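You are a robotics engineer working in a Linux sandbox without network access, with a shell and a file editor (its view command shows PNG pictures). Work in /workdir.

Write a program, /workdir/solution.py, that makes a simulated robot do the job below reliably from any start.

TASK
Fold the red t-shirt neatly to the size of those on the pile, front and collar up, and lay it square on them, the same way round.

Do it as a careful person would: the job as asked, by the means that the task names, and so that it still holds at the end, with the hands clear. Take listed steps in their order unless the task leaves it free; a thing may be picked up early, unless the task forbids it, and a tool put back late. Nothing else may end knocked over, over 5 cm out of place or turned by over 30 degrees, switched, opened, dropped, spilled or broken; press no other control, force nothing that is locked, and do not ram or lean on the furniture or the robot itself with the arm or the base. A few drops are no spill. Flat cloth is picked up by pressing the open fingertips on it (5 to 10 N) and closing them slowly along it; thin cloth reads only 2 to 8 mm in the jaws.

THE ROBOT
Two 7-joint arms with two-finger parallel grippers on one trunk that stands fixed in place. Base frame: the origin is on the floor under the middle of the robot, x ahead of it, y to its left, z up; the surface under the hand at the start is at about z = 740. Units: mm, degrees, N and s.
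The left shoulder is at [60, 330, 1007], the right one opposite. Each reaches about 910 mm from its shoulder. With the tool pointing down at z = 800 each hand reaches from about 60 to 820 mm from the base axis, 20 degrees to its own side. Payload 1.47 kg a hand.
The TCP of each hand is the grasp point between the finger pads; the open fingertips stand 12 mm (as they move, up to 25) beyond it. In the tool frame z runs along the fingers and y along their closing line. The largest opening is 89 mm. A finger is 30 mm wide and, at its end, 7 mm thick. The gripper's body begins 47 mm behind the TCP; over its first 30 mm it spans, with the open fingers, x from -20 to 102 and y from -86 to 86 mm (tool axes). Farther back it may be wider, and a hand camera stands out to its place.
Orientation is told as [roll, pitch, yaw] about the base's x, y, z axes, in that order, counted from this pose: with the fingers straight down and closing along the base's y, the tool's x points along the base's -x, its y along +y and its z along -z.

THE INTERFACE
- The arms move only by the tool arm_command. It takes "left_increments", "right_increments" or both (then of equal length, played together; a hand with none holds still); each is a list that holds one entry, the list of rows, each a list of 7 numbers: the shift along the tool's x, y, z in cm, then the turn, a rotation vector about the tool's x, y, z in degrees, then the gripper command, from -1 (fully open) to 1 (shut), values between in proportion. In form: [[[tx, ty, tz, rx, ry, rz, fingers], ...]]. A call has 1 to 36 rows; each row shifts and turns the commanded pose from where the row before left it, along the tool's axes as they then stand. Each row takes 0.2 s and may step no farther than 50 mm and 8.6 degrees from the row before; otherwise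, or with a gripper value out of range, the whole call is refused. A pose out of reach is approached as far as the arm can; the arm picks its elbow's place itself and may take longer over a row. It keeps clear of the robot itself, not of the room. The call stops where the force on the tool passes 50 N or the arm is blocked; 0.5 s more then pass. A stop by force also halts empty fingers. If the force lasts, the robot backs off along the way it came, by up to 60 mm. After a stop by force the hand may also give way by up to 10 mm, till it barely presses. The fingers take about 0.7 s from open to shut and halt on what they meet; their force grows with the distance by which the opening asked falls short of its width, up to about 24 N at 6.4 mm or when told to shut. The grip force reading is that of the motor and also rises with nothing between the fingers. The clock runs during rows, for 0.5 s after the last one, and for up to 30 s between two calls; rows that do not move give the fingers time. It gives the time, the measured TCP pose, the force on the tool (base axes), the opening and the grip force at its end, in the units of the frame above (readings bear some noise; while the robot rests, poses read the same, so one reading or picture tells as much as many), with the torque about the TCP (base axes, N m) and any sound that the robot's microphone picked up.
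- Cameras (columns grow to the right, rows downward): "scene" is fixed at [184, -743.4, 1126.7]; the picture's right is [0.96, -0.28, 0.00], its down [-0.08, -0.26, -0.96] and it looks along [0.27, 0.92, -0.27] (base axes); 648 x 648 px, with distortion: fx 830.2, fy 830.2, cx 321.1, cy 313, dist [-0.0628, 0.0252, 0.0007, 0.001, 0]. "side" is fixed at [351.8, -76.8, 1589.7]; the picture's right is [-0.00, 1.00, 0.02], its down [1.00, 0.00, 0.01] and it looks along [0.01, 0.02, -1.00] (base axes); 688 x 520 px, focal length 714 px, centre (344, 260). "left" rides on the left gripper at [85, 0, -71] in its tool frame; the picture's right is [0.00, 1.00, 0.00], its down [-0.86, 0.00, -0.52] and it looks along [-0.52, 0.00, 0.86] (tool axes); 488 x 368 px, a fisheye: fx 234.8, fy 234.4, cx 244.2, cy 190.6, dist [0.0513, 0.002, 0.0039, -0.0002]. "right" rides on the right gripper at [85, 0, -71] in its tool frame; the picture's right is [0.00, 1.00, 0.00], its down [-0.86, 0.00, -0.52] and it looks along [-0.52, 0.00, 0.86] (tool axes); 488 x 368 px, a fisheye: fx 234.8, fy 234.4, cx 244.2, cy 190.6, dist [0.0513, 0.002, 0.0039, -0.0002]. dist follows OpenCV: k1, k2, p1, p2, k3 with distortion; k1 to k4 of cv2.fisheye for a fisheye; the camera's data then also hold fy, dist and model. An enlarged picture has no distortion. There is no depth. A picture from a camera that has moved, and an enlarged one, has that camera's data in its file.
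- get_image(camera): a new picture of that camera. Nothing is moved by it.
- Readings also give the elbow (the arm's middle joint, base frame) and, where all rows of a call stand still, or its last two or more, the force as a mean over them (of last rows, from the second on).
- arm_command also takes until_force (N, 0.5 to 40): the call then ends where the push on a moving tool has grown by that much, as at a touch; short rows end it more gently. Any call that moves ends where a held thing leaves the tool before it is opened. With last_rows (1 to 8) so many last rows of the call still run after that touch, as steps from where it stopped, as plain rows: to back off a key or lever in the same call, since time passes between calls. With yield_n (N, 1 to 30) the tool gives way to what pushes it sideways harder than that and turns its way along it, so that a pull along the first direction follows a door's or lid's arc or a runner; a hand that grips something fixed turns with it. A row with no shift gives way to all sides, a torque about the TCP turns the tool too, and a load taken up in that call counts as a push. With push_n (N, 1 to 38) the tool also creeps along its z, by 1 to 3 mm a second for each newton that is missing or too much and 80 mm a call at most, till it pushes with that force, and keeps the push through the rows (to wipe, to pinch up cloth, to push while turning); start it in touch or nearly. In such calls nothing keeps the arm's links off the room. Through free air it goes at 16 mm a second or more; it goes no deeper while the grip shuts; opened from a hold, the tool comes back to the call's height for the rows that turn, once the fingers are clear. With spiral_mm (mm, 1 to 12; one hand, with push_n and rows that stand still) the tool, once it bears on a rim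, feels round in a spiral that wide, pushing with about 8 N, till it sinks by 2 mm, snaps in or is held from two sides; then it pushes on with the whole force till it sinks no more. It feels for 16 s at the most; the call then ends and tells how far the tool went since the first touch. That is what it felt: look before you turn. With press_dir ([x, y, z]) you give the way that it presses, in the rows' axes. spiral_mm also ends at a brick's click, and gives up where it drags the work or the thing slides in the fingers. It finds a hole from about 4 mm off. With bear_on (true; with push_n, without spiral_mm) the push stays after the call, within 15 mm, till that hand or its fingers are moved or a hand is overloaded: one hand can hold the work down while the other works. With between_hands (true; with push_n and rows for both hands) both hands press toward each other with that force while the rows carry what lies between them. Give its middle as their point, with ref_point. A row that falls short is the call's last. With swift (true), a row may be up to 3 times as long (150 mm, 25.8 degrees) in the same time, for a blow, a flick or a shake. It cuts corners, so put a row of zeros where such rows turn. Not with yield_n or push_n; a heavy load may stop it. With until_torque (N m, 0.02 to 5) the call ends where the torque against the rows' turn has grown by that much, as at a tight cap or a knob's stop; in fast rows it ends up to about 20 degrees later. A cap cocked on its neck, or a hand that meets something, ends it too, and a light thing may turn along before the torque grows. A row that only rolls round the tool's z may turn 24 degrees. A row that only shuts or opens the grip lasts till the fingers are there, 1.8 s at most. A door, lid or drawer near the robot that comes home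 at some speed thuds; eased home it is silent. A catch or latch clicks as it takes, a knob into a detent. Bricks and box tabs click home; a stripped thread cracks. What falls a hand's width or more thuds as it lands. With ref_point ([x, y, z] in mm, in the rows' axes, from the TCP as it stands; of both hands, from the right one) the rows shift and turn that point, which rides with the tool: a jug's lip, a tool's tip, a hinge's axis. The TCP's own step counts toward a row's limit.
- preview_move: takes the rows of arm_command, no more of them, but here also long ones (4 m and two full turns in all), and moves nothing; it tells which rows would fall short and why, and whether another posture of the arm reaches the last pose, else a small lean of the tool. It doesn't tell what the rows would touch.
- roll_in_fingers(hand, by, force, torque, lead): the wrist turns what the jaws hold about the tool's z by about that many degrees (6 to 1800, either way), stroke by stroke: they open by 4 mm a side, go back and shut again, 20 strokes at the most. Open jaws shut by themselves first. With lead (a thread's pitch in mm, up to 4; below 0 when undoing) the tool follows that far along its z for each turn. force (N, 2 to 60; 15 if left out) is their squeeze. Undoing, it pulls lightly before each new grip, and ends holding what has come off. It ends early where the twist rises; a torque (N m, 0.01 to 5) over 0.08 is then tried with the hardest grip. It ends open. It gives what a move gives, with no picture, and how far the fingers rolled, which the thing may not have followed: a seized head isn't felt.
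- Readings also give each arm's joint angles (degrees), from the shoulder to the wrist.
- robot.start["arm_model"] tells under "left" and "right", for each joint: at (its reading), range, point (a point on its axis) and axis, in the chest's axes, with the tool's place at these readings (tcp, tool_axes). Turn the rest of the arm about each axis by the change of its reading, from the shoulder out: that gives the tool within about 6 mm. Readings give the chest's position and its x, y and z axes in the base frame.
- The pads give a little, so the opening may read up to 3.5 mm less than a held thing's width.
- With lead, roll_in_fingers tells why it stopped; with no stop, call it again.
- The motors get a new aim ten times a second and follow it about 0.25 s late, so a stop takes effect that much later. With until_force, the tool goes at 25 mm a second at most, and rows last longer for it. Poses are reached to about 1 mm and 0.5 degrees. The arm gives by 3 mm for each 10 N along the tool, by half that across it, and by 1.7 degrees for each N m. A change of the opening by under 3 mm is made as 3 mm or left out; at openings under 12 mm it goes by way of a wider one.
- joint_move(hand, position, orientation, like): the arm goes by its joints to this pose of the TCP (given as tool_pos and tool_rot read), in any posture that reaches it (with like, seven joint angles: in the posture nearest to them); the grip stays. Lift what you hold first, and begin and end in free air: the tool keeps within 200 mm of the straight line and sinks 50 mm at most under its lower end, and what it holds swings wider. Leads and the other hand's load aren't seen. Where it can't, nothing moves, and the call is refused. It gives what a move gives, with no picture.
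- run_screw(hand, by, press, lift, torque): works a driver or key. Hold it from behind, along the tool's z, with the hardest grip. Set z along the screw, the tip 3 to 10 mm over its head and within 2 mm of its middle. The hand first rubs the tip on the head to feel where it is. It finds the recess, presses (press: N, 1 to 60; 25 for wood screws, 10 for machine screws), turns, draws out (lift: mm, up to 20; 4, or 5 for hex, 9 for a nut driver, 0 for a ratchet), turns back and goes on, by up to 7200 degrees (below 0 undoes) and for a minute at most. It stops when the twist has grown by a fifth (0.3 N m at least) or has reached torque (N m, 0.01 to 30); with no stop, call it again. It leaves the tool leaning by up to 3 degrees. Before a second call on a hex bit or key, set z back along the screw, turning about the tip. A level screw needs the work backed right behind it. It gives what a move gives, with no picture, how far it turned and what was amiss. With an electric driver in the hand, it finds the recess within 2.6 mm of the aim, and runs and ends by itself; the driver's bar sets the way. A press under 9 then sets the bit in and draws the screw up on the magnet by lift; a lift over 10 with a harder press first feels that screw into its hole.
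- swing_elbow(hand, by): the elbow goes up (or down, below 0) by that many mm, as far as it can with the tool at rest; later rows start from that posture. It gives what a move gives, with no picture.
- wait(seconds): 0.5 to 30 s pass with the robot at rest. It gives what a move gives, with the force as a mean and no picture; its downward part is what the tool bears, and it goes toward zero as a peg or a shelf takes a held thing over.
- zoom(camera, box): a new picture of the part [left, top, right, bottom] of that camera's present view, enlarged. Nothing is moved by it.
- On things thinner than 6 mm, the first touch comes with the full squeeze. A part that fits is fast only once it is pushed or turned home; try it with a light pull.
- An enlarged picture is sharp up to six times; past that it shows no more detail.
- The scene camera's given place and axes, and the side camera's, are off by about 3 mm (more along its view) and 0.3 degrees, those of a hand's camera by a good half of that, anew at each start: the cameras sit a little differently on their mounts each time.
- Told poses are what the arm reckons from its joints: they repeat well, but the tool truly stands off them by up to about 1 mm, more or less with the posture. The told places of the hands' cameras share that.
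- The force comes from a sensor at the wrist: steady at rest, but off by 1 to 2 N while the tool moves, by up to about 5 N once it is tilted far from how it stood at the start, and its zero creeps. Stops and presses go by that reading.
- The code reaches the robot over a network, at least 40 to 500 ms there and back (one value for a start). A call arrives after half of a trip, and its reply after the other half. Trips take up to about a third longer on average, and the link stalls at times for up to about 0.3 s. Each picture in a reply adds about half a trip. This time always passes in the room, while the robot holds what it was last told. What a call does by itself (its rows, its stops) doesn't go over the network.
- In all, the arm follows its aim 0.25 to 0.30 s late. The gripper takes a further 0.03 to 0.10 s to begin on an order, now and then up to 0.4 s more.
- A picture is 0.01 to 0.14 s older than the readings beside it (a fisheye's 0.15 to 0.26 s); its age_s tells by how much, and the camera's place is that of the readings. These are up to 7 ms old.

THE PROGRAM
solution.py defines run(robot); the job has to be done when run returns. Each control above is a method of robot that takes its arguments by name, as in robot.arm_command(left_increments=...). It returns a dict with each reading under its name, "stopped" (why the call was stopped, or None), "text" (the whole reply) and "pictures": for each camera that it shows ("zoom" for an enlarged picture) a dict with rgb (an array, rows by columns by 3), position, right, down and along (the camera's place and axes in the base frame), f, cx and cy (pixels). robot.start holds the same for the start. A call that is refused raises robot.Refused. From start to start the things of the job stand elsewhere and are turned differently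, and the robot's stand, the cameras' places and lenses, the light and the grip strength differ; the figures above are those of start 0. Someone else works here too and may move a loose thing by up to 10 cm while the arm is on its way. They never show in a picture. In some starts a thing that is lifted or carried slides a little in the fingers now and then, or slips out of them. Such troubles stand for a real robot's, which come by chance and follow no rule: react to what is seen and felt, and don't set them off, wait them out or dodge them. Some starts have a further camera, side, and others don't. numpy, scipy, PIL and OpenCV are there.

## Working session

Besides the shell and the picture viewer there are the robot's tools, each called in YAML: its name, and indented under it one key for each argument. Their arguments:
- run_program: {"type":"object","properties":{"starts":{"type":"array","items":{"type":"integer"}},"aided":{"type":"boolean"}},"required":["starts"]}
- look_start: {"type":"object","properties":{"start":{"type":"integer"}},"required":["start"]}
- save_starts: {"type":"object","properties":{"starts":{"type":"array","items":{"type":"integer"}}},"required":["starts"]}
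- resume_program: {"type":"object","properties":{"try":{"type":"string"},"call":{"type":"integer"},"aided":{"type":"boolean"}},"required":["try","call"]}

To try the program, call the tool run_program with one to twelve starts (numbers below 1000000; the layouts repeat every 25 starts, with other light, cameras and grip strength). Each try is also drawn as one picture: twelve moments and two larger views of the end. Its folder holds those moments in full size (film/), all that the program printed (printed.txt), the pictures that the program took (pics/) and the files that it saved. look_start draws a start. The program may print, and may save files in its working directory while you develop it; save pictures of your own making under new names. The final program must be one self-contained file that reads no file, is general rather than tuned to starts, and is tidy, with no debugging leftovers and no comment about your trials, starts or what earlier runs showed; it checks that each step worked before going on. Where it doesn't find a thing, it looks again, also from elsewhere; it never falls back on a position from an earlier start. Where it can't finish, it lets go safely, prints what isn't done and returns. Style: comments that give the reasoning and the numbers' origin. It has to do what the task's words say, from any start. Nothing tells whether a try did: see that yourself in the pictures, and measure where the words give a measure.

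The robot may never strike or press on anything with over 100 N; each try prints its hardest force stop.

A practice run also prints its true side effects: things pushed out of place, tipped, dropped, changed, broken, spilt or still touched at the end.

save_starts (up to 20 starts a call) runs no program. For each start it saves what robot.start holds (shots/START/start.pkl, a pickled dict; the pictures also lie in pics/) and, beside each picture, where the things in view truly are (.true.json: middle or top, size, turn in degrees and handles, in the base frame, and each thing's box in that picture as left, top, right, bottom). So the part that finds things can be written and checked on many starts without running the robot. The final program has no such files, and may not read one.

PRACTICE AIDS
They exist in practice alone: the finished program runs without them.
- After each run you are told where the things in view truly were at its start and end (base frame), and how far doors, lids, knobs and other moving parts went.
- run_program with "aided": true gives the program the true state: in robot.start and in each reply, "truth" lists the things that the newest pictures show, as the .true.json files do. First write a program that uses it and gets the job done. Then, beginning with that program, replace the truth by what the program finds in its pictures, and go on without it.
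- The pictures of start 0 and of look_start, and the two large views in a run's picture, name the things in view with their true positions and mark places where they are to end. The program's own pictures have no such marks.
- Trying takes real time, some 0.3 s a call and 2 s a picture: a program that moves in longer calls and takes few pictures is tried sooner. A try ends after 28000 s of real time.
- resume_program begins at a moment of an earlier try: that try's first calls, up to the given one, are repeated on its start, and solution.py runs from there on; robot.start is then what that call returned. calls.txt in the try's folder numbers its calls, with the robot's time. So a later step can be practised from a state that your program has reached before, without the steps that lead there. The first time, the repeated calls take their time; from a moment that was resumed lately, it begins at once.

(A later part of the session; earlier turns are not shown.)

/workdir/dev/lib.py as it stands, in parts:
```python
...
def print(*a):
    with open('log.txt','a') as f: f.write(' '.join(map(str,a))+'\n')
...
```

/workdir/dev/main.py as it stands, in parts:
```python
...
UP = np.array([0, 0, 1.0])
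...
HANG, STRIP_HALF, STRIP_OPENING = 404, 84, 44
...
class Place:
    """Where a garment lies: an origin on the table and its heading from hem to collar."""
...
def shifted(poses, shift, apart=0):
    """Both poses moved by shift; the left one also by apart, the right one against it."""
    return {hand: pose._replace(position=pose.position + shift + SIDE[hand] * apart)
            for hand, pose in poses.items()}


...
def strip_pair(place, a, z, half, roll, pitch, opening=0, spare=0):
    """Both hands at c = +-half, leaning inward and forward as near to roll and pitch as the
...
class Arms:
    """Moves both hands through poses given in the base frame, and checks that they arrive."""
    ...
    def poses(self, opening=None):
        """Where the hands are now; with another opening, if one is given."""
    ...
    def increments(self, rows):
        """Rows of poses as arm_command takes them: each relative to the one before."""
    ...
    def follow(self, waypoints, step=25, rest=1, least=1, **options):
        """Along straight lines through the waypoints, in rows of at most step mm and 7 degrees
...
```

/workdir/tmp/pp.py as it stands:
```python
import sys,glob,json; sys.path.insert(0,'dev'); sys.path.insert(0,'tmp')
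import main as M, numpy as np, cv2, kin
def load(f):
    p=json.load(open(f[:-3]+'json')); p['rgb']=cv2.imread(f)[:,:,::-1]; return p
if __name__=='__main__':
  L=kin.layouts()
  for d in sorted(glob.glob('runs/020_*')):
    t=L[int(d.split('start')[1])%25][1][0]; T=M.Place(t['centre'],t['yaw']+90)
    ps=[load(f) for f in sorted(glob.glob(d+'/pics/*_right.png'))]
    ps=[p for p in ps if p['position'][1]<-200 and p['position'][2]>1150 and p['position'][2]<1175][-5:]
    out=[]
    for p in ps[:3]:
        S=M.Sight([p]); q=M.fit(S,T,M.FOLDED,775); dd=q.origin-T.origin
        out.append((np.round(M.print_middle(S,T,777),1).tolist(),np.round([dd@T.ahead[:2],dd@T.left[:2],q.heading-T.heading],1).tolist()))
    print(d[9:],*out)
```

View /workdir/tmp/o2.png

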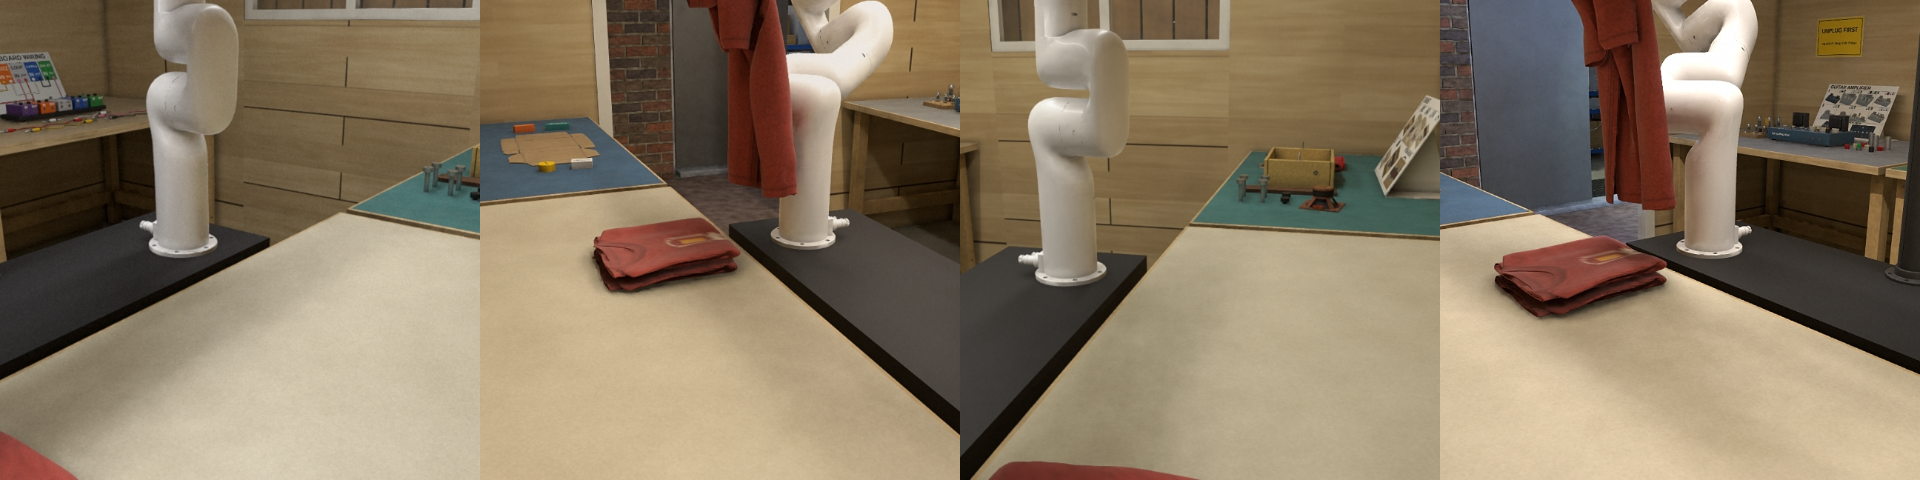

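```bash
cd /workdir; cp dev/main.py solution.py; python -c "import ast;ast.parse(open('solution.py').read())"; awk 'length>100' solution.py
```

```text
(no output)
```

run_program:
  starts: [200000,210009,220013,230019,240010,250011,260024,270015,280017,290022,300003,310006]

```text
start 200000: the program ran to its end; ended at 181 s after 98 calls; force stops 0; side effects: none; picture: runs/030_start200000/film.png
truly, at the start (base frame, mm): red t-shirt middle [487.0, -90.0, 742.0], its own corners (two of the hem, then the upper outer ends) [[227.0, 92.0, 742.0], [227.0, -272.0, 743.0], [614.0, -364.0, 743.0], [614.0, 184.0, 743.0]], the middle of its top edge [711.0, -90.0, 742.0], 100% lying open; folded red t-shirt middle [465.0, -513.0, 771.0], turned -97.0 degrees; folded red t-shirt middle [474.0, -517.0, 750.0], turned -100.0 degrees
truly, at the end (base frame, mm): red t-shirt middle [450.0, -512.0, 794.0], its own corners (two of the hem, then the upper outer ends) [[550.0, -476.0, 786.0], [535.0, -570.0, 791.0], [439.0, -570.0, 790.0], [443.0, -448.0, 791.0]], the middle of its top edge [580.0, -524.0, 783.0], 29% lying open; folded red t-shirt middle [465.0, -513.0, 771.0], turned -97.0 degrees; folded red t-shirt middle [474.0, -517.0, 750.0], turned -100.0 degrees
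Not done: the shirt is on the pile, but not yet smoothed and checked (a hand fell short by 67 mm).

start 210009: the program ran to its end; ended at 172 s after 99 calls; force stops 0; side effects: none; picture: runs/030_start210009/film.png
truly, at the start (base frame, mm): red t-shirt middle [498.0, 52.0, 742.0], its own corners (two of the hem, then the upper outer ends) [[225.0, 213.0, 742.0], [254.0, -150.0, 743.0], [646.0, -212.0, 743.0], [603.0, 335.0, 743.0]], the middle of its top edge [721.0, 70.0, 742.0], 100% lying open; folded red t-shirt middle [423.0, -411.0, 771.0], turned -89.0 degrees; folded red t-shirt middle [432.0, -407.0, 750.0], turned -92.0 degrees
truly, at the end (base frame, mm): red t-shirt middle [409.0, -410.0, 794.0], its own corners (two of the hem, then the upper outer ends) [[517.0, -351.0, 788.0], [516.0, -459.0, 787.0], [396.0, -478.0, 790.0], [398.0, -364.0, 791.0]], the middle of its top edge [537.0, -411.0, 783.0], 29% lying open; folded red t-shirt middle [423.0, -411.0, 771.0], turned -89.0 degrees; folded red t-shirt middle [432.0, -407.0, 750.0], turned -92.0 degrees
The shirt lies folded on the pile.

start 220013: the program ran to its end; ended at 190 s after 100 calls; force stops 0; side effects: none; picture: runs/030_start220013/film.png
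truly, at the start (base frame, mm): red t-shirt middle [482.0, -8.0, 742.0], its own corners (two of the hem, then the upper outer ends) [[217.0, 167.0, 742.0], [228.0, -198.0, 743.0], [618.0, -278.0, 743.0], [600.0, 271.0, 743.0]], the middle of its top edge [706.0, 0.0, 742.0], 100% lying open; folded red t-shirt middle [521.0, -482.0, 771.0], turned -80.0 degrees; folded red t-shirt middle [533.0, -470.0, 750.0], turned -83.0 degrees
truly, at the end (base frame, mm): red t-shirt middle [510.0, -477.0, 794.0], its own corners (two of the hem, then the upper outer ends) [[599.0, -398.0, 786.0], [611.0, -504.0, 792.0], [518.0, -535.0, 790.0], [485.0, -424.0, 790.0]], the middle of its top edge [635.0, -453.0, 783.0], 29% lying open; folded red t-shirt middle [521.0, -482.0, 771.0], turned -80.0 degrees; folded red t-shirt middle [533.0, -470.0, 750.0], turned -83.0 degrees
The shirt lies folded on the pile.

start 230019: the program ran to its end; ended at 174 s after 98 calls; force stops 0; side effects: none; picture: runs/030_start230019/film.png
truly, at the start (base frame, mm): red t-shirt middle [500.0, 43.0, 742.0], its own corners (two of the hem, then the upper outer ends) [[233.0, 214.0, 742.0], [248.0, -150.0, 743.0], [638.0, -226.0, 743.0], [616.0, 322.0, 743.0]], the middle of its top edge [724.0, 52.0, 742.0], 100% lying open; folded red t-shirt middle [344.0, -318.0, 771.0], turned -87.0 degrees; folded red t-shirt middle [354.0, -312.0, 750.0], turned -90.0 degrees
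truly, at the end (base frame, mm): red t-shirt middle [333.0, -319.0, 794.0], its own corners (two of the hem, then the upper outer ends) [[434.0, -225.0, 787.0], [427.0, -347.0, 790.0], [331.0, -379.0, 791.0], [318.0, -259.0, 790.0]], the middle of its top edge [463.0, -307.0, 783.0], 30% lying open; folded red t-shirt middle [344.0, -318.0, 771.0], turned -87.0 degrees; folded red t-shirt middle [354.0, -312.0, 750.0], turned -90.0 degrees
The shirt lies folded on the pile.

start 240010: the program ran to its end; ended at 177 s after 98 calls; force stops 0; side effects: none; picture: runs/030_start240010/film.png
truly, at the start (base frame, mm): red t-shirt middle [498.0, 42.0, 742.0], its own corners (two of the hem, then the upper outer ends) [[245.0, 233.0, 742.0], [232.0, -132.0, 743.0], [616.0, -237.0, 743.0], [634.0, 312.0, 743.0]], the middle of its top edge [722.0, 34.0, 742.0], 100% lying open; folded red t-shirt middle [546.0, -434.0, 771.0], turned -105.0 degrees; folded red t-shirt middle [555.0, -436.0, 750.0], turned -107.0 degrees
truly, at the end (base frame, mm): red t-shirt middle [532.0, -431.0, 794.0], its own corners (two of the hem, then the upper outer ends) [[646.0, -383.0, 787.0], [613.0, -502.0, 789.0], [502.0, -479.0, 790.0], [518.0, -379.0, 790.0]], the middle of its top edge [656.0, -463.0, 783.0], 30% lying open; folded red t-shirt middle [546.0, -434.0, 771.0], turned -105.0 degrees; folded red t-shirt middle [555.0, -436.0, 750.0], turned -107.0 degrees
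The shirt lies folded on the pile.

start 250011: the program ran to its end; ended at 195 s after 100 calls; force stops 0; side effects: none; picture: runs/030_start250011/film.png
truly, at the start (base frame, mm): red t-shirt middle [484.0, -63.0, 742.0], its own corners (two of the hem, then the upper outer ends) [[222.0, 117.0, 742.0], [226.0, -248.0, 743.0], [614.0, -336.0, 743.0], [608.0, 213.0, 743.0]], the middle of its top edge [708.0, -60.0, 742.0], 100% lying open; folded red t-shirt middle [432.0, -511.0, 771.0], turned -76.0 degrees; folded red t-shirt middle [442.0, -498.0, 750.0], turned -79.0 degrees
truly, at the end (base frame, mm): red t-shirt middle [419.0, -514.0, 794.0], its own corners (two of the hem, then the upper outer ends) [[510.0, -435.0, 786.0], [528.0, -546.0, 789.0], [403.0, -576.0, 791.0], [375.0, -471.0, 791.0]], the middle of its top edge [544.0, -474.0, 783.0], 29% lying open; folded red t-shirt middle [432.0, -511.0, 771.0], turned -76.0 degrees; folded red t-shirt middle [442.0, -498.0, 750.0], turned -79.0 degrees
The shirt lies folded on the pile.

start 260024: the program ran to its end; ended at 173 s after 99 calls; force stops 0; side effects: none; picture: runs/030_start260024/film.png
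truly, at the start (base frame, mm): red t-shirt middle [496.0, 65.0, 742.0], its own corners (two of the hem, then the upper outer ends) [[221.0, 223.0, 742.0], [254.0, -140.0, 743.0], [647.0, -197.0, 743.0], [598.0, 349.0, 743.0]], the middle of its top edge [719.0, 85.0, 742.0], 100% lying open; folded red t-shirt middle [508.0, -425.0, 771.0], turned -86.0 degrees; folded red t-shirt middle [518.0, -418.0, 750.0], turned -89.0 degrees
truly, at the end (base frame, mm): red t-shirt middle [495.0, -425.0, 794.0], its own corners (two of the hem, then the upper outer ends) [[600.0, -371.0, 787.0], [594.0, -491.0, 791.0], [470.0, -485.0, 791.0], [484.0, -359.0, 790.0]], the middle of its top edge [625.0, -412.0, 783.0], 29% lying open; folded red t-shirt middle [508.0, -425.0, 771.0], turned -86.0 degrees; folded red t-shirt middle [518.0, -418.0, 750.0], turned -89.0 degrees
The shirt lies folded on the pile.

start 270015: the program ran to its end; ended at 175 s after 99 calls; force stops 0; side effects: none; picture: runs/030_start270015/film.png
truly, at the start (base frame, mm): red t-shirt middle [504.0, 41.0, 742.0], its own corners (two of the hem, then the upper outer ends) [[240.0, 217.0, 742.0], [249.0, -147.0, 743.0], [638.0, -230.0, 743.0], [624.0, 319.0, 743.0]], the middle of its top edge [728.0, 47.0, 742.0], 100% lying open; folded red t-shirt middle [433.0, -437.0, 771.0], turned -66.0 degrees; folded red t-shirt middle [441.0, -428.0, 750.0], turned -69.0 degrees
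truly, at the end (base frame, mm): red t-shirt middle [419.0, -441.0, 793.0], its own corners (two of the hem, then the upper outer ends) [[490.0, -345.0, 789.0], [528.0, -445.0, 791.0], [421.0, -527.0, 790.0], [365.0, -404.0, 791.0]], the middle of its top edge [540.0, -387.0, 783.0], 30% lying open; folded red t-shirt middle [433.0, -437.0, 771.0], turned -66.0 degrees; folded red t-shirt middle [441.0, -428.0, 750.0], turned -69.0 degrees
The shirt lies folded on the pile.

start 280017: the program ran to its end; ended at 212 s after 98 calls; force stops 0; side effects: none; picture: runs/030_start280017/film.png
truly, at the start (base frame, mm): red t-shirt middle [525.0, 170.0, 742.0], its own corners (two of the hem, then the upper outer ends) [[248.0, 325.0, 742.0], [285.0, -38.0, 743.0], [679.0, -90.0, 743.0], [623.0, 456.0, 743.0]], the middle of its top edge [748.0, 193.0, 742.0], 100% lying open; folded red t-shirt middle [392.0, -316.0, 771.0], turned -63.0 degrees; folded red t-shirt middle [399.0, -308.0, 750.0], turned -66.0 degrees
truly, at the end (base frame, mm): red t-shirt middle [384.0, -317.0, 794.0], its own corners (two of the hem, then the upper outer ends) [[458.0, -234.0, 786.0], [493.0, -302.0, 790.0], [396.0, -379.0, 790.0], [350.0, -279.0, 791.0]], the middle of its top edge [495.0, -260.0, 783.0], 28% lying open; folded red t-shirt middle [392.0, -316.0, 771.0], turned -63.0 degrees; folded red t-shirt middle [399.0, -308.0, 750.0], turned -66.0 degrees
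The shirt lies folded on the pile.

start 290022: the program ran to its end; ended at 181 s after 99 calls; force stops 0; side effects: none; picture: runs/030_start290022/film.png
truly, at the start (base frame, mm): red t-shirt middle [470.0, -11.0, 742.0], its own corners (two of the hem, then the upper outer ends) [[212.0, 174.0, 742.0], [209.0, -191.0, 743.0], [595.0, -286.0, 743.0], [599.0, 262.0, 743.0]], the middle of its top edge [694.0, -13.0, 742.0], 100% lying open; folded red t-shirt middle [361.0, -476.0, 771.0], turned -94.0 degrees; folded red t-shirt middle [371.0, -477.0, 750.0], turned -97.0 degrees
truly, at the end (base frame, mm): red t-shirt middle [352.0, -474.0, 795.0], its own corners (two of the hem, then the upper outer ends) [[460.0, -438.0, 790.0], [449.0, -519.0, 793.0], [333.0, -533.0, 791.0], [333.0, -418.0, 790.0]], the middle of its top edge [480.0, -478.0, 783.0], 28% lying open; folded red t-shirt middle [361.0, -476.0, 771.0], turned -94.0 degrees; folded red t-shirt middle [371.0, -477.0, 750.0], turned -97.0 degrees
The shirt lies folded on the pile.

start 300003: the program ran to its end; ended at 182 s after 99 calls; force stops 0; side effects: none; picture: runs/030_start300003/film.png
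truly, at the start (base frame, mm): red t-shirt middle [522.0, 91.0, 742.0], its own corners (two of the hem, then the upper outer ends) [[260.0, 271.0, 742.0], [264.0, -94.0, 743.0], [652.0, -182.0, 743.0], [646.0, 367.0, 743.0]], the middle of its top edge [746.0, 94.0, 742.0], 100% lying open; folded red t-shirt middle [432.0, -365.0, 771.0], turned -101.0 degrees; folded red t-shirt middle [441.0, -368.0, 750.0], turned -104.0 degrees
truly, at the end (base frame, mm): red t-shirt middle [422.0, -359.0, 795.0], its own corners (two of the hem, then the upper outer ends) [[536.0, -324.0, 786.0], [517.0, -441.0, 787.0], [384.0, -412.0, 790.0], [436.0, -306.0, 790.0]], the middle of its top edge [548.0, -377.0, 783.0], 28% lying open; folded red t-shirt middle [432.0, -365.0, 771.0], turned -101.0 degrees; folded red t-shirt middle [441.0, -368.0, 750.0], turned -104.0 degrees
The shirt lies folded on the pile.

start 310006: the program ran to its end; ended at 171 s after 98 calls; force stops 0; side effects: none; picture: runs/030_start310006/film.png
truly, at the start (base frame, mm): red t-shirt middle [465.0, 47.0, 742.0], its own corners (two of the hem, then the upper outer ends) [[203.0, 226.0, 742.0], [208.0, -139.0, 743.0], [596.0, -225.0, 743.0], [588.0, 324.0, 742.0]], the middle of its top edge [689.0, 51.0, 742.0], 100% lying open; folded red t-shirt middle [455.0, -434.0, 771.0], turned -90.0 degrees; folded red t-shirt middle [464.0, -430.0, 750.0], turned -92.0 degrees
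truly, at the end (base frame, mm): red t-shirt middle [453.0, -435.0, 794.0], its own corners (two of the hem, then the upper outer ends) [[570.0, -399.0, 786.0], [562.0, -481.0, 788.0], [430.0, -504.0, 791.0], [440.0, -374.0, 790.0]], the middle of its top edge [575.0, -429.0, 782.0], 28% lying open; folded red t-shirt middle [455.0, -434.0, 771.0], turned -90.0 degrees; folded red t-shirt middle [464.0, -430.0, 750.0], turned -92.0 degrees
The shirt lies folded on the pile.
```

```bash
cd /workdir; tail -12 runs/030_start200000/calls.txt | cut -c1-400; python tmp/fin.py 030
```

```text
87 166.1 s preview_move
88 168.3 s arm_command
89 169.6 s arm_command
90 169.6 s preview_move
91 171.8 s arm_command
92 172.9 s arm_command
93 172.9 s preview_move
94 175.2 s arm_command
95 176.2 s arm_command
96 177.7 s arm_command
97 179.5 s arm_command
98 181.1 s arm_command
```

View /workdir/tmp/o.png

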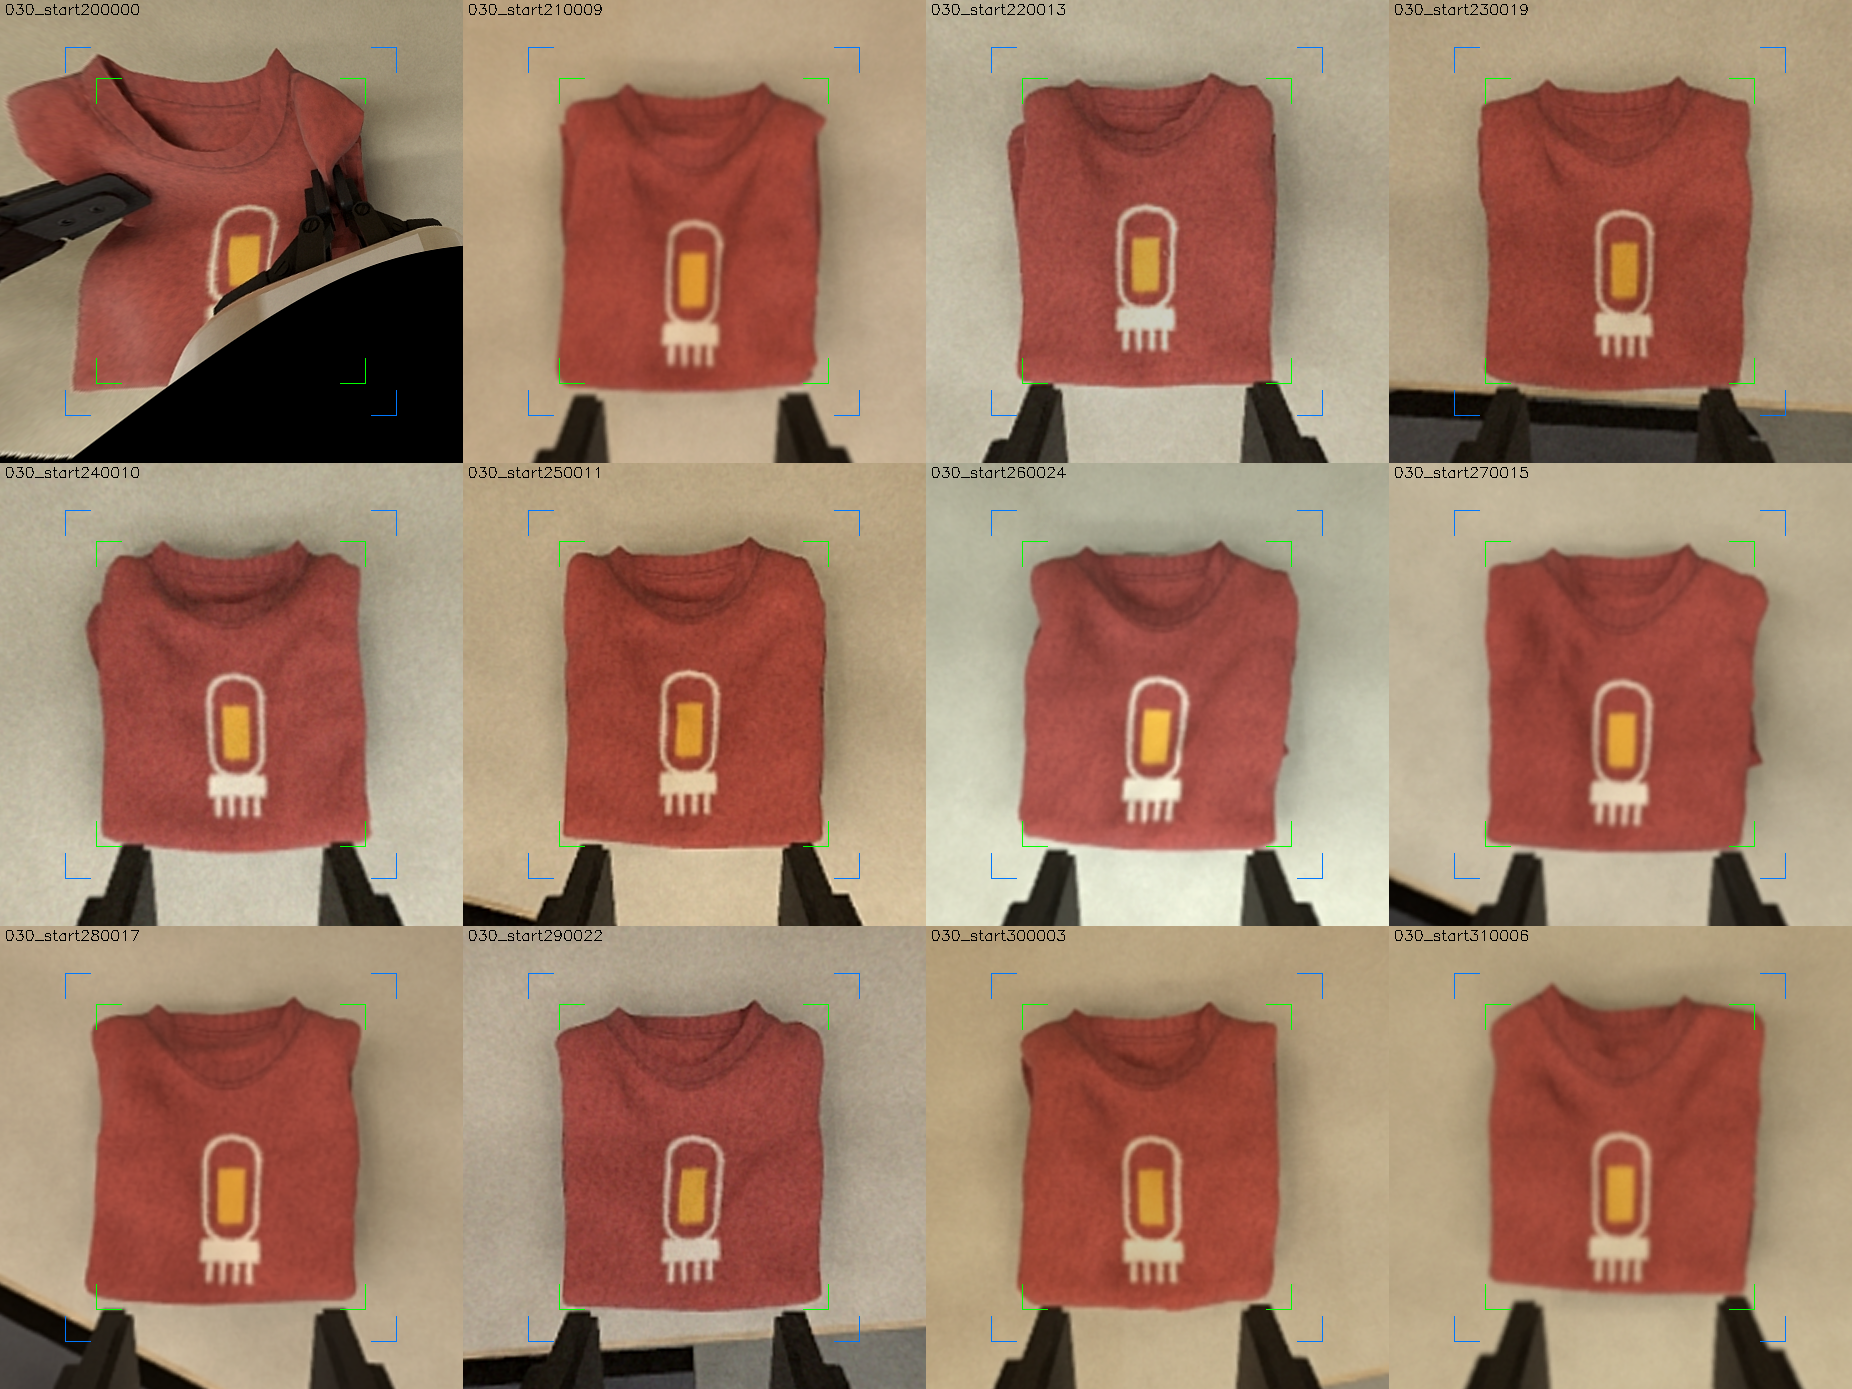

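View /workdir/runs/030_start200000/film.png

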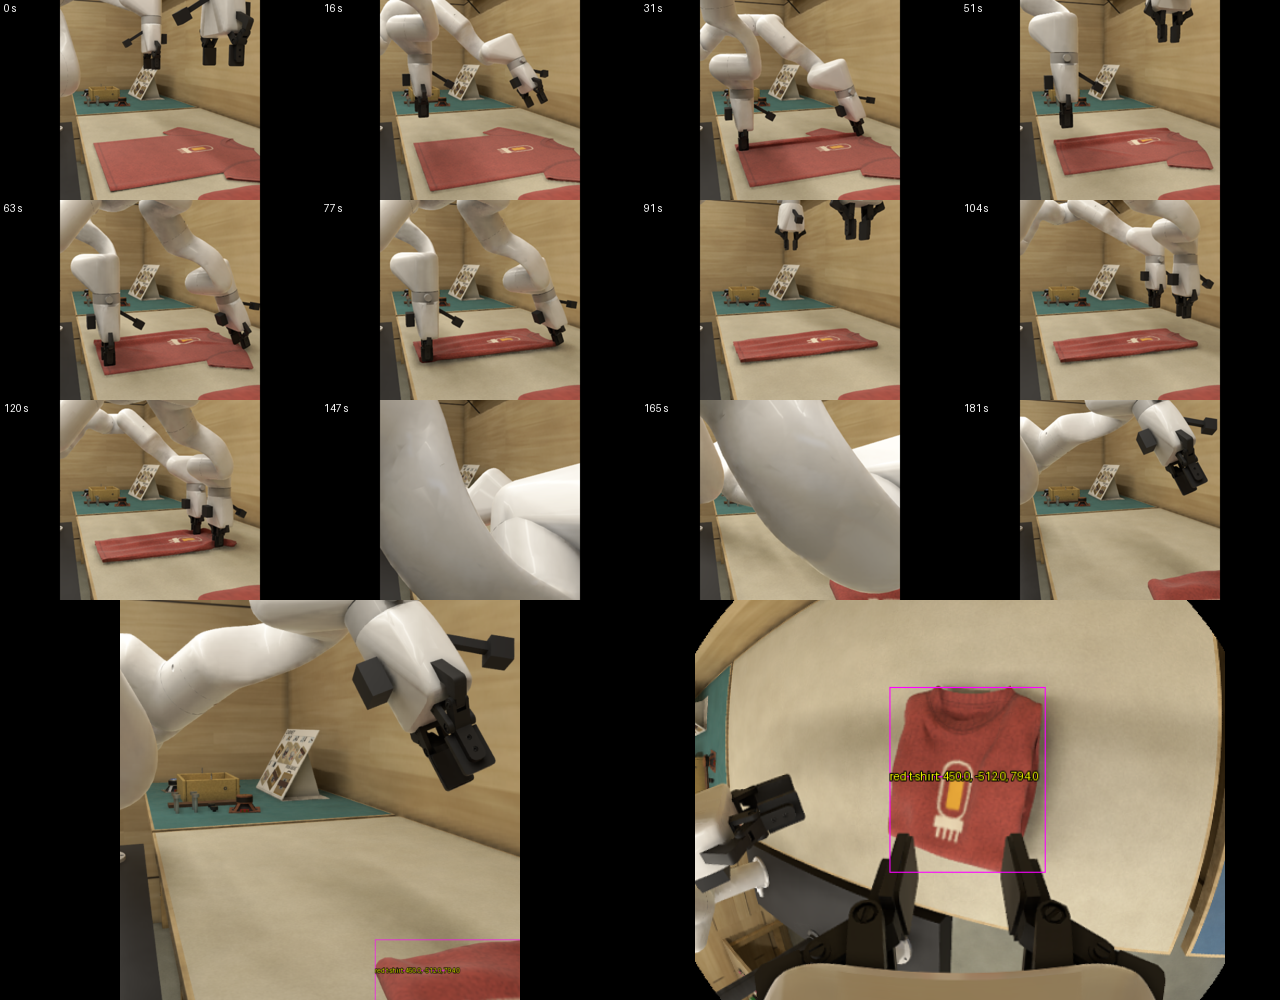

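```bash
cd /workdir; ls runs/030_start200000/ runs/030_start200000/pics | head -50; sed -n 74,82p runs/030_start200000/calls.txt; cat > dev/v30.py <<'E'

def run(robot):
    import re
    robot.start.setdefault("arm_model",{})
    arms=Arms(robot); print(robot.start['text'][:1500])
    pile=Place((465,-513),-7); top=782
    clear=strip_pair(pile,10,top+152,122,30,20,STRIP_OPENING)[0]
    print(robot.preview_move(**arms.increments([clear]))['text'])
    print(robot.preview_move(**arms.increments([shifted(arms.poses(),90*UP)]))['text'])
    try: arms.follow([clear],rest=0)
    except Trouble as t: print(t)
    print(arms.reading['text'][:2500])
E
cat dev/main.py dev/v30.py > solution.py
```

```text
runs/030_start200000/:
calls.txt
film
film.png
pics
printed.txt
solution.py

runs/030_start200000/pics:
000_left.json
000_left.png
000_right.json
000_right.png
000_scene.json
000_scene.png
000_side.json
000_side.png
005_left.json
005_left.png
006_right.json
006_right.png
011_left.json
011_left.png
012_right.json
012_right.png
029_left.json
029_left.png
030_right.json
030_right.png
035_left.json
035_left.png
036_right.json
036_right.png
054_left.json
054_left.png
055_right.json
055_right.png
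059_right.json
059_right.png
062_right.json
062_right.png
066_right.json
066_right.png
071_left.json
071_left.png
072_right.json
072_right.png
086_left.json
086_left.png
087_right.json
74 143.8 s arm_command
75 147.2 s arm_command
76 148.3 s wait
77 148.4 s get_image
78 148.5 s get_image
79 152.4 s arm_command
80 155.1 s arm_command
81 155.2 s preview_move
82 159.8 s arm_command
```

resume_program:
  try: "030_start200000"
  call: 95

```text
start 200000: the program ran to its end; ended at 179 s after 3 calls; force stops 0; side effects: none; picture: runs/031_start200000/film.png
truly, at the start (base frame, mm): red t-shirt middle [487.0, -90.0, 742.0], its own corners (two of the hem, then the upper outer ends) [[227.0, 92.0, 742.0], [227.0, -272.0, 743.0], [614.0, -364.0, 743.0], [614.0, 184.0, 743.0]], the middle of its top edge [711.0, -90.0, 742.0], 100% lying open; folded red t-shirt middle [465.0, -513.0, 771.0], turned -97.0 degrees; folded red t-shirt middle [474.0, -517.0, 750.0], turned -100.0 degrees
truly, at the end (base frame, mm): red t-shirt middle [450.0, -512.0, 794.0], its own corners (two of the hem, then the upper outer ends) [[550.0, -476.0, 786.0], [535.0, -570.0, 791.0], [439.0, -570.0, 790.0], [443.0, -448.0, 791.0]], the middle of its top edge [580.0, -524.0, 783.0], 29% lying open; folded red t-shirt middle [465.0, -513.0, 771.0], turned -97.0 degrees; folded red t-shirt middle [474.0, -517.0, 750.0], turned -100.0 degrees
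time_s: 176.2
left_tool_pos: [391.5, -415.2, 850.6]
left_tool_rot: [17.8, 21.8, 173.3]
left_ft_force: [0.2, -0.4, -0.7]
left_wrist_torque: [0.03, 0.0, 0.02]
left_width: 16.0
left_grip_force: 0.1
left_joint angles: [-111.5, -87.0, 36.3, 3.2, 134.2, 69.2, 57.7]
left_elbow: [194.9, 71.0, 1064.0]
right_tool_pos: [372.1, -583.9, 852.5]
right_tool_rot: [-16.1, 22.0, 173.2]
right_ft_force: [-0.1, 0.3, 0.2]
right_wrist_torque: [-0.08, 0.0, -0.05]
right_width: 15.5
right_grip_force: 0.0
right_joint angles: [-145.7, 40.2, 93.0, 145.9, -23.4, 35.5, -30.3]
right_elbow: [-65.0, -479.1, 1231.9]
left joints allow a turn about the tool's z of: [230.0, -110.0]
right joints allow a turn about the tool's z of: [250.0, -170.0]
chest position: [0.3, 0.1, 1006.9]
chest axes: [[1.0, 0.0, 0.0], [0.0, 1.0, 0.0], [0.0, 0.0, 1.0]]
every row is in reach
every row is in reach
time_s: 178.9
left_tool_pos: [484.0, -382.5, 954.1]
left_tool_rot: [29.8, 20.2, 172.9]
left_ft_force: [0.1, -0.4, -0.6]
left_wrist_torque: [-0.01, -0.01, 0.02]
left_width: 44.1
left_grip_force: 0.1
left_joint angles: [-124.2, -78.1, 45.1, -2.0, 140.8, 65.4, 44.0]
left_elbow: [248.0, 119.9, 1103.9]
right_tool_pos: [451.3, -645.5, 953.4]
right_tool_rot: [-30.2, 19.6, 173.2]
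right_ft_force: [0.1, 0.5, -0.1]
right_wrist_torque: [-0.1, 0.02, -0.03]
right_width: 44.3
right_grip_force: 0.0
right_joint angles: [-118.9, 46.8, 83.3, 108.0, -11.9, 66.5, -31.8]
right_elbow: [0.1, -546.0, 1202.9]
left joints allow a turn about the tool's z of: [210.0, -130.0]
right joints allow a turn about the tool's z of: [230.0, -170.0]
chest position: [0.3, 0.1, 1006.9]
chest axes: [[1.0, 0.0, 0.0], [0.0, 1.0, 0.0], [0.0, 0.0, 1.0]]
```

```bash
cd /workdir; cat > dev/v30.py <<'E'

def run(robot):
    robot.start.setdefault("arm_model",{})
    arms=Arms(robot); print(robot.start['text'][:700])
    import pickle; pickle.dump(arms.poses()['left']._asdict(),open('l.pkl','wb')); print({h:(p.position.tolist(),p.axes.round(5).tolist()) for h,p in arms.poses().items()})
E
cat dev/main.py dev/v30.py > solution.py
```

```text
(no output)
```

resume_program:
  try: "030_start200000"
  call: 96

```text
start 200000: the program ran to its end; ended at 178 s after 0 calls; force stops 0; side effects: none; picture: runs/032_start200000/film.png
truly, at the start (base frame, mm): red t-shirt middle [487.0, -90.0, 742.0], its own corners (two of the hem, then the upper outer ends) [[227.0, 92.0, 742.0], [227.0, -272.0, 743.0], [614.0, -364.0, 743.0], [614.0, 184.0, 743.0]], the middle of its top edge [711.0, -90.0, 742.0], 100% lying open; folded red t-shirt middle [465.0, -513.0, 771.0], turned -97.0 degrees; folded red t-shirt middle [474.0, -517.0, 750.0], turned -100.0 degrees
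truly, at the end (base frame, mm): red t-shirt middle [450.0, -512.0, 794.0], its own corners (two of the hem, then the upper outer ends) [[550.0, -476.0, 786.0], [535.0, -570.0, 791.0], [439.0, -570.0, 790.0], [443.0, -448.0, 791.0]], the middle of its top edge [580.0, -524.0, 783.0], 29% lying open; folded red t-shirt middle [465.0, -513.0, 771.0], turned -97.0 degrees; folded red t-shirt middle [474.0, -517.0, 750.0], turned -100.0 degrees
time_s: 177.7
left_tool_pos: [439.3, -398.7, 897.9]
left_tool_rot: [23.6, 21.0, 173.1]
left_ft_force: [0.1, -0.6, -0.4]
left_wrist_torque: [0.04, 0.01, 0.03]
left_width: 34.4
left_grip_force: 0.1
left_joint angles: [-119.3, -81.2, 40.2, -3.3, 137.0, 65.2, 52.1]
left_elbow: [227.9, 99.0, 1091.0]
left hand out of reach, approached as far as the arm can: row 4 (row 4: joint 4 at its end (1 is at the shoulder); short by 23.0 mm and 2.0 degrees)
right_tool_pos: [426.2, -622.0, 913.6]
right_tool_rot: [-25.0, 20.2, 173.3]
right_ft_force: [-0.2, 0.3, -0.2]
right_wrist_torque: [-0.07, -0.02, -0.03]
right_width: 34.9
right_grip_force: 0.0
right_joint angles: [-128.6, 44.2, 87.1, 122.9, -15.2, 54.9, -3
{'left': ([439.3, -398.7, 897.9], [[0.92682, -0.25252, 0.27792], [-0.11216, -0.89249, -0.4369], [0.35837, 0.37376, -0.8555]]), 'right': ([426.2, -622.0, 913.6], [[0.93208, 0.03919, 0.36012], [-0.10949, -0.91714, 0.38322], [0.3453, -0.39662, -0.85056]])}
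```

```bash
cd /workdir; cat > tmp/j4.py <<'E'
import sys,pickle,glob; sys.path.insert(0,'dev'); import numpy as np
from scipy.spatial.transform import Rotation as R
st=pickle.load(open(sorted(glob.glob('shots/*/start.pkl'))[0],'rb')); m=st['arm_model']['left']
print(m['range']); P=np.array(m['point']); A=np.array(m['axis']); print(P.round(), A.round(2), m['at'])
for q in range(-10,60,5):
    w=P[3]+R.from_rotvec(A[3]*(q-m['at'][3]),degrees=True).apply(P[5]-P[3]); print(q,round(np.linalg.norm(w-P[1]),1),end=' | ')
E
python tmp/j4.py; echo; grep -l "out of reach" runs/0[2-3]*/log.txt | head -30; cat tmp/pp.py | head -30; ls tmp | tr '\n' ' '
```

```text
[[-175.0, 175.0], [-116.0, 118.0], [-175.0, 175.0], [-3.0, 181.0], [-175.0, 175.0], [-95.0, 178.0], [-175.0, 175.0]]
[[ 60. 330.   0.]
 [ 60. 330.   0.]
 [ 68. 326. 293.]
 [111. 296. 291.]
 [397. 102. 227.]
 [397. 102. 227.]
 [459.  60. 130.]] [[ 0.    0.   -1.  ]
 [ 0.48  0.88  0.  ]
 [-0.03  0.01 -1.  ]
 [ 0.56  0.83 -0.  ]
 [-0.76  0.52  0.4 ]
 [ 0.56  0.83  0.  ]
 [ 0.   -0.    1.  ]] [28.81, 1.71, 5.37, 111.57, -0.25, 66.83, -145.79]
-10 622.4 | -5 629.8 | 0 636.0 | 5 640.9 | 10 644.7 | 15 647.3 | 20 648.6 | 25 648.7 | 30 647.6 | 35 645.2 | 40 641.6 | 45 636.9 | 50 630.9 | 55 623.7 | 
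runs/025_start88000/log.txt
runs/026_start98000/log.txt
import sys,glob,json; sys.path.insert(0,'dev'); sys.path.insert(0,'tmp')
import main as M, numpy as np, cv2, kin
def load(f):
    p=json.load(open(f[:-3]+'json')); p['rgb']=cv2.imread(f)[:,:,::-1]; return p
if __name__=='__main__':
  L=kin.layouts()
  for d in sorted(glob.glob('runs/020_*')):
    t=L[int(d.split('start')[1])%25][1][0]; T=M.Place(t['centre'],t['yaw']+90)
    ps=[load(f) for f in sorted(glob.glob(d+'/pics/*_right.png'))]
    ps=[p for p in ps if p['position'][1]<-200 and p['position'][2]>1150 and p['position'][2]<1175][-5:]
    out=[]
    for p in ps[:3]:
        S=M.Sight([p]); q=M.fit(S,T,M.FOLDED,775); dd=q.origin-T.origin
        out.append((np.round(M.print_middle(S,T,777),1).tolist(),np.round([dd@T.ahead[:2],dd@T.left[:2],q.heading-T.heading],1).tolist()))
    print(d[9:],*out)
asym.py fin.py fin2.py finc.py g.py geo.py h.png hc.py hem.py hem2.py hm.py hs.py j4.py k1.py k2.py k3.py k4.py k5.py k6.py k7.py k8.py k9.py lay.py m1.png m2.py mo.py mont.py o.png o0.png o1.png o1.py o2.png oo.py pp.py s.png s1.png side.py sn.py st.py tpl.py v1.py v70.py vp.py vp2.py vt.py w.py w2.py w3.py 
```

```bash
cd /workdir; for d in runs/025_start88000 runs/026_start98000; do echo $d; grep -n -B6 -A4 "out of reach" $d/log.txt | cut -c1-420; done; ls -d runs/*00 runs/*25 runs/*50 runs/*75 | tr '\n' ' '; cat dev/kin.py 2>/dev/null | head -60
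```

```text
runs/025_start88000
151-107 joint left  t=200.4 real=1237  | [482.6, -381.7, 955.3] w=43.9 F=[-0.5, 0.0, -0.2] | [395.2, -502.7, 1063.6] w=43.9 F=[0.6, 0.2, 0.2] 
152-108 joint right  t=203.3 real=1241  | [483.0, -381.3, 955.4] w=43.9 F=[-0.2, 0.1, -0.1] | [453.5, -641.1, 956.2] w=43.9 F=[0.6, -0.3, 0.1] 
153-109 arm_c 5  t=206.0 real=1244  | [477.4, -424.3, 872.0] w=40.8 F=[-0.4, 0.3, 0.1] | [455.7, -593.1, 875.9] w=40.8 F=[0.6, -0.2, 0.4] 
154-110 arm_c 6  t=208.0 real=1267  | [477.6, -424.6, 825.8] w=41.1 F=[0.4, 2.1, 4.2] | [455.4, -592.2, 823.7] w=40.8 F=[0.6, -0.1, 1.0] 
155-111 arm_c 3  t=209.6 real=1287  | [477.5, -424.4, 867.5] w=40.8 F=[-0.1, -0.2, 0.1] | [456.2, -592.5, 875.5] w=40.8 F=[0.6, 0.0, 0.3] 
156-112 arm_c 5  t=211.5 real=1290  | [527.2, -427.0, 864.0] w=40.8 F=[-0.2, -0.1, 0.4] | [503.5, -597.4, 868.8] w=40.8 F=[0.7, -0.2, -0.1] 
157:113 arm_c 6  t=213.1 real=1300  | [528.1, -426.2, 828.3] w=40.8 F=[0.0, 0.2, 0.6] | [504.0, -597.5, 820.0] w=40.8 F=[0.7, -0.3, 0.4] ['left hand out of reach, approached as far as the arm can: row 4 (row 4: the arm is stretched; short by 13.0 mm and 1.0 degrees)']
158-114 arm_c 2  t=214.5 real=1312  | [528.0, -426.9, 864.3] w=40.8 F=[-0.3, 0.6, 0.1] | [502.8, -598.0, 868.3] w=40.8 F=[0.5, 0.5, 0.4] 
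159-115 arm_c 6  t=216.5 real=1318  | [482.0, -382.5, 956.3] w=43.9 F=[0.1, 0.3, 0.0] | [453.3, -642.1, 956.5] w=43.9 F=[0.6, -0.3, 0.3] 
160-116 joint left  t=220.1 real=1323  | [430.0, 330.6, 1024.4] w=43.9 F=[0.0, 0.4, -0.1] | [453.1, -642.1, 956.9] w=43.9 F=[0.7, -0.2, 0.5] 
161-117 joint right  t=222.1 real=1326  | [430.4, 330.2, 1024.4] w=43.9 F=[0.2, 0.2, -0.7] | [395.4, -503.0, 1064.5] w=43.9 F=[0.8, -0.2, 0.4] 
runs/026_start98000
124-91 joint right  t=188.3 real=1415  | [429.8, 330.2, 1023.7] w=44.4 F=[0.0, 0.2, -0.2] | [392.1, -446.4, 1014.8] w=44.0 F=[-0.4, -0.2, 0.9] 
125-92 wait None  t=189.7 real=1417  | [429.9, 330.1, 1023.7] w=44.4 F=[0.0, 0.3, -0.3] | [392.2, -446.5, 1014.6] w=44.0 F=[-0.3, -0.3, 1.0] 
126-93 image right
127-94 joint left  t=194.3 real=1424  | [487.4, -378.5, 954.4] w=44.4 F=[-0.5, 0.5, 1.0] | [392.1, -446.6, 1014.6] w=44.0 F=[-0.2, 0.0, 0.5] 
128-95 joint right  t=197.3 real=1427  | [487.1, -378.5, 953.9] w=44.4 F=[-0.3, 0.8, 1.0] | [451.8, -643.3, 956.8] w=44.0 F=[0.0, -0.2, 0.8] 
129-96 arm_c 5  t=200.0 real=1436  | [534.7, -423.6, 853.7] w=14.4 F=[-0.6, 0.8, 1.7] | [509.0, -602.6, 857.5] w=13.7 F=[0.0, 0.1, 1.1] 
130:97 arm_c 5  t=202.3 real=1460  | [533.9, -421.8, 826.6] w=14.1 F=[-0.4, 0.6, 2.0] | [509.2, -602.2, 820.7] w=13.7 F=[-0.5, 0.1, 3.6] ['left hand out of reach, approached as far as the arm can: row 3 (row 3: the arm is stretched; short by 13.0 mm and 1.0 degrees)']
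131-98 arm_c 2  t=204.4 real=1475  | [534.7, -422.4, 851.6] w=14.4 F=[-0.8, 0.6, 2.1] | [509.2, -600.7, 855.6] w=13.7 F=[-0.4, 0.3, 0.9] 
132-99 arm_c 4  t=206.0 real=1477  | [505.4, -419.4, 855.8] w=14.4 F=[-0.5, 0.9, 1.5] | [482.1, -599.0, 862.9] w=13.7 F=[-0.2, -0.2, 0.8] 
133-100 arm_c 5  t=207.9 real=1495  | [504.7, -420.5, 821.6] w=14.1 F=[-0.6, 1.5, 4.5] | [479.0, -598.0, 823.8] w=13.7 F=[0.3, 0.0, 3.8] 
134-101 arm_c 2  t=209.2 real=1514  | [503.3, -419.4, 850.2] w=14.4 F=[-0.1, 1.0, 1.0] | [482.1, -598.4, 861.0] w=13.7 F=[0.0, -0.2, 0.6] 
--
149-113 image right
150-114 joint right  t=229.4 real=1583  | [430.1, 330.0, 1023.8] w=43.7 F=[0.1, 0.1, 0.1] | [391.8, -445.9, 1014.3] w=43.7 F=[0.0, -0.2, 0.5] 
151-115 wait None  t=230.8 real=1584  | [430.1, 330.0, 1023.8] w=43.7 F=[0.1, -0.1, 0.1] | [391.9, -446.4, 1014.3] w=43.7 F=[0.1, 0.2, 0.4] 
152-116 image right
153-117 joint left  t=235.4 real=1593  | [487.0, -379.3, 954.4] w=43.7 F=[-0.5, 0.4, 1.1] | [392.0, -446.5, 1014.5] w=43.7 F=[0.3, 0.5, 0.6] 
154-118 joint right  t=237.7 real=1596  | [487.2, -379.2, 954.2] w=43.7 F=[-0.1, 0.5, 0.9] | [452.7, -644.1, 957.0] w=43.7 F=[-0.1, -0.2, 1.2] 
155:119 arm_c 6  t=240.6 real=1599  | [539.5, -424.7, 858.2] w=37.7 F=[-0.9, 0.5, 2.1] | [518.0, -594.3, 857.0] w=35.5 F=[0.1, 0.7, 1.3] ['left hand out of reach, approached as far as the arm can: row 6 (row 6: the arm is stretched; short by 7.0 mm and 2.0 degrees)']
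156:120 arm_c 6  t=242.1 real=1600  | [539.5, -424.6, 857.5] w=37.7 F=[-0.7, 0.6, 2.0] | [518.8, -593.9, 847.3] w=35.5 F=[-0.2, 0.4, 1.1] ['left hand out of reach, approached as far as the arm can: row 1 (row 1: the arm is stretched; short by 10.0 mm and 1.0 degrees)']
157-LETGO
158-121 arm_c 5  t=245.4 real=1603  | [539.8, -424.3, 857.3] w=43.7 F=[-0.7, 0.6, 2.4] | [518.7, -594.0, 847.5] w=44.4 F=[-0.5, 0.3, 0.8] 
159-122 arm_c 8  t=247.9 real=1606  | [539.1, -424.8, 1029.1] w=43.7 F=[-0.4, 0.6, 1.8] | [517.7, -594.7, 1020.4] w=44.4 F=[0.0, 0.5, 0.9] 
160-123 wait None  t=249.2 real=1608  | [539.0, -424.8, 1028.9] w=43.7 F=[-0.3, 0.6, 1.9] | [517.8, -594.6, 1020.2] w=44.4 F=[-0.2, 0.4, 0.9] 
runs/018_start25 runs/019_start50 runs/020_start1000 runs/021_start45000 runs/022_start52000 runs/022_start53000 runs/023_start64000 runs/024_start76000 runs/024_start77000 runs/025_start88000 runs/026_start98000 runs/027_start99000 runs/027_start99025 runs/028_start99500 runs/030_start200000 runs/031_start200000 runs/032_start200000 import pickle,numpy as np,json,glob
from scipy.spatial.transform import Rotation as Rot
from scipy.optimize import least_squares
S=pickle.load(open('/workdir/shots/0/start.pkl','rb')); M=S['arm_model']
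def fk(h,q,all=False):
    m=M[h]; R=np.eye(3); t=np.zeros(3); pts=[]
    for a,p,q0,qi in zip(m['axis'],m['point'],m['at'],q):
        pts.append(R@np.array(p)+t+[0,0,1007])
        r=Rot.from_rotvec(np.array(a)*np.radians(qi-q0)).as_matrix(); p=np.array(p)
        t=t+R@(p-r@p); R=R@r
    P=R@np.array(m['tcp'])+t+[0,0,1007]; Q=R@np.array(m['tool_axes']).T
    return (P,Q,pts) if all else (P,Q)
def ik(h,P,Q,q0=None):
    m=M[h]; lo,hi=np.array(m['range']).T; q0=np.array(m['at'] if q0 is None else q0)
    def f(q):
        p,R=fk(h,q); return np.r_[p-P,300*Rot.from_matrix(R@Q.T).as_rotvec(),0.003*(q-q0)]
    r=least_squares(f,np.clip(q0,lo+4,hi-4),bounds=(lo+3,hi-3)); return r.x,np.linalg.norm(r.fun[:6])
def layouts():
    out=[]
    for i in range(25):
        d={}
        for f in glob.glob(f'/workdir/shots/{i}/pics/*.true.json'):
            for t in json.load(open(f))['things']:
                t=dict(t); t.pop('box',None); d[json.dumps(t)]=t
        v=list(d.values())
        out.append(([t for t in v if t['name']=='red t-shirt'][0],sorted([t for t in v if t['name']!='red t-shirt'],key=lambda t:-t['centre'][2])))
    return out
if __name__=='__main__':
    print(fk('left',[28.2, 46.0, -12.6, 85.1, 11.8, 49.9, -170.1]), fk('right',[104.9, 29.8, -35.3, 120.0, 27.9, 38.0, -127.2]))
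    for i,(s,p) in enumerate(layouts()):
        c=np.array(p[0]['centre'][:2]); a=np.radians(p[0]['yaw']+90); u=np.array([np.cos(a),np.sin(a)]); v=np.array([-u[1],u[0]])
        print(i,[int(np.linalg.norm(c+k*u+107*v-[60,330])) for k in (122,60,0,-60,-122)])ls: cannot access 'runs/*75': No such file or directory
```

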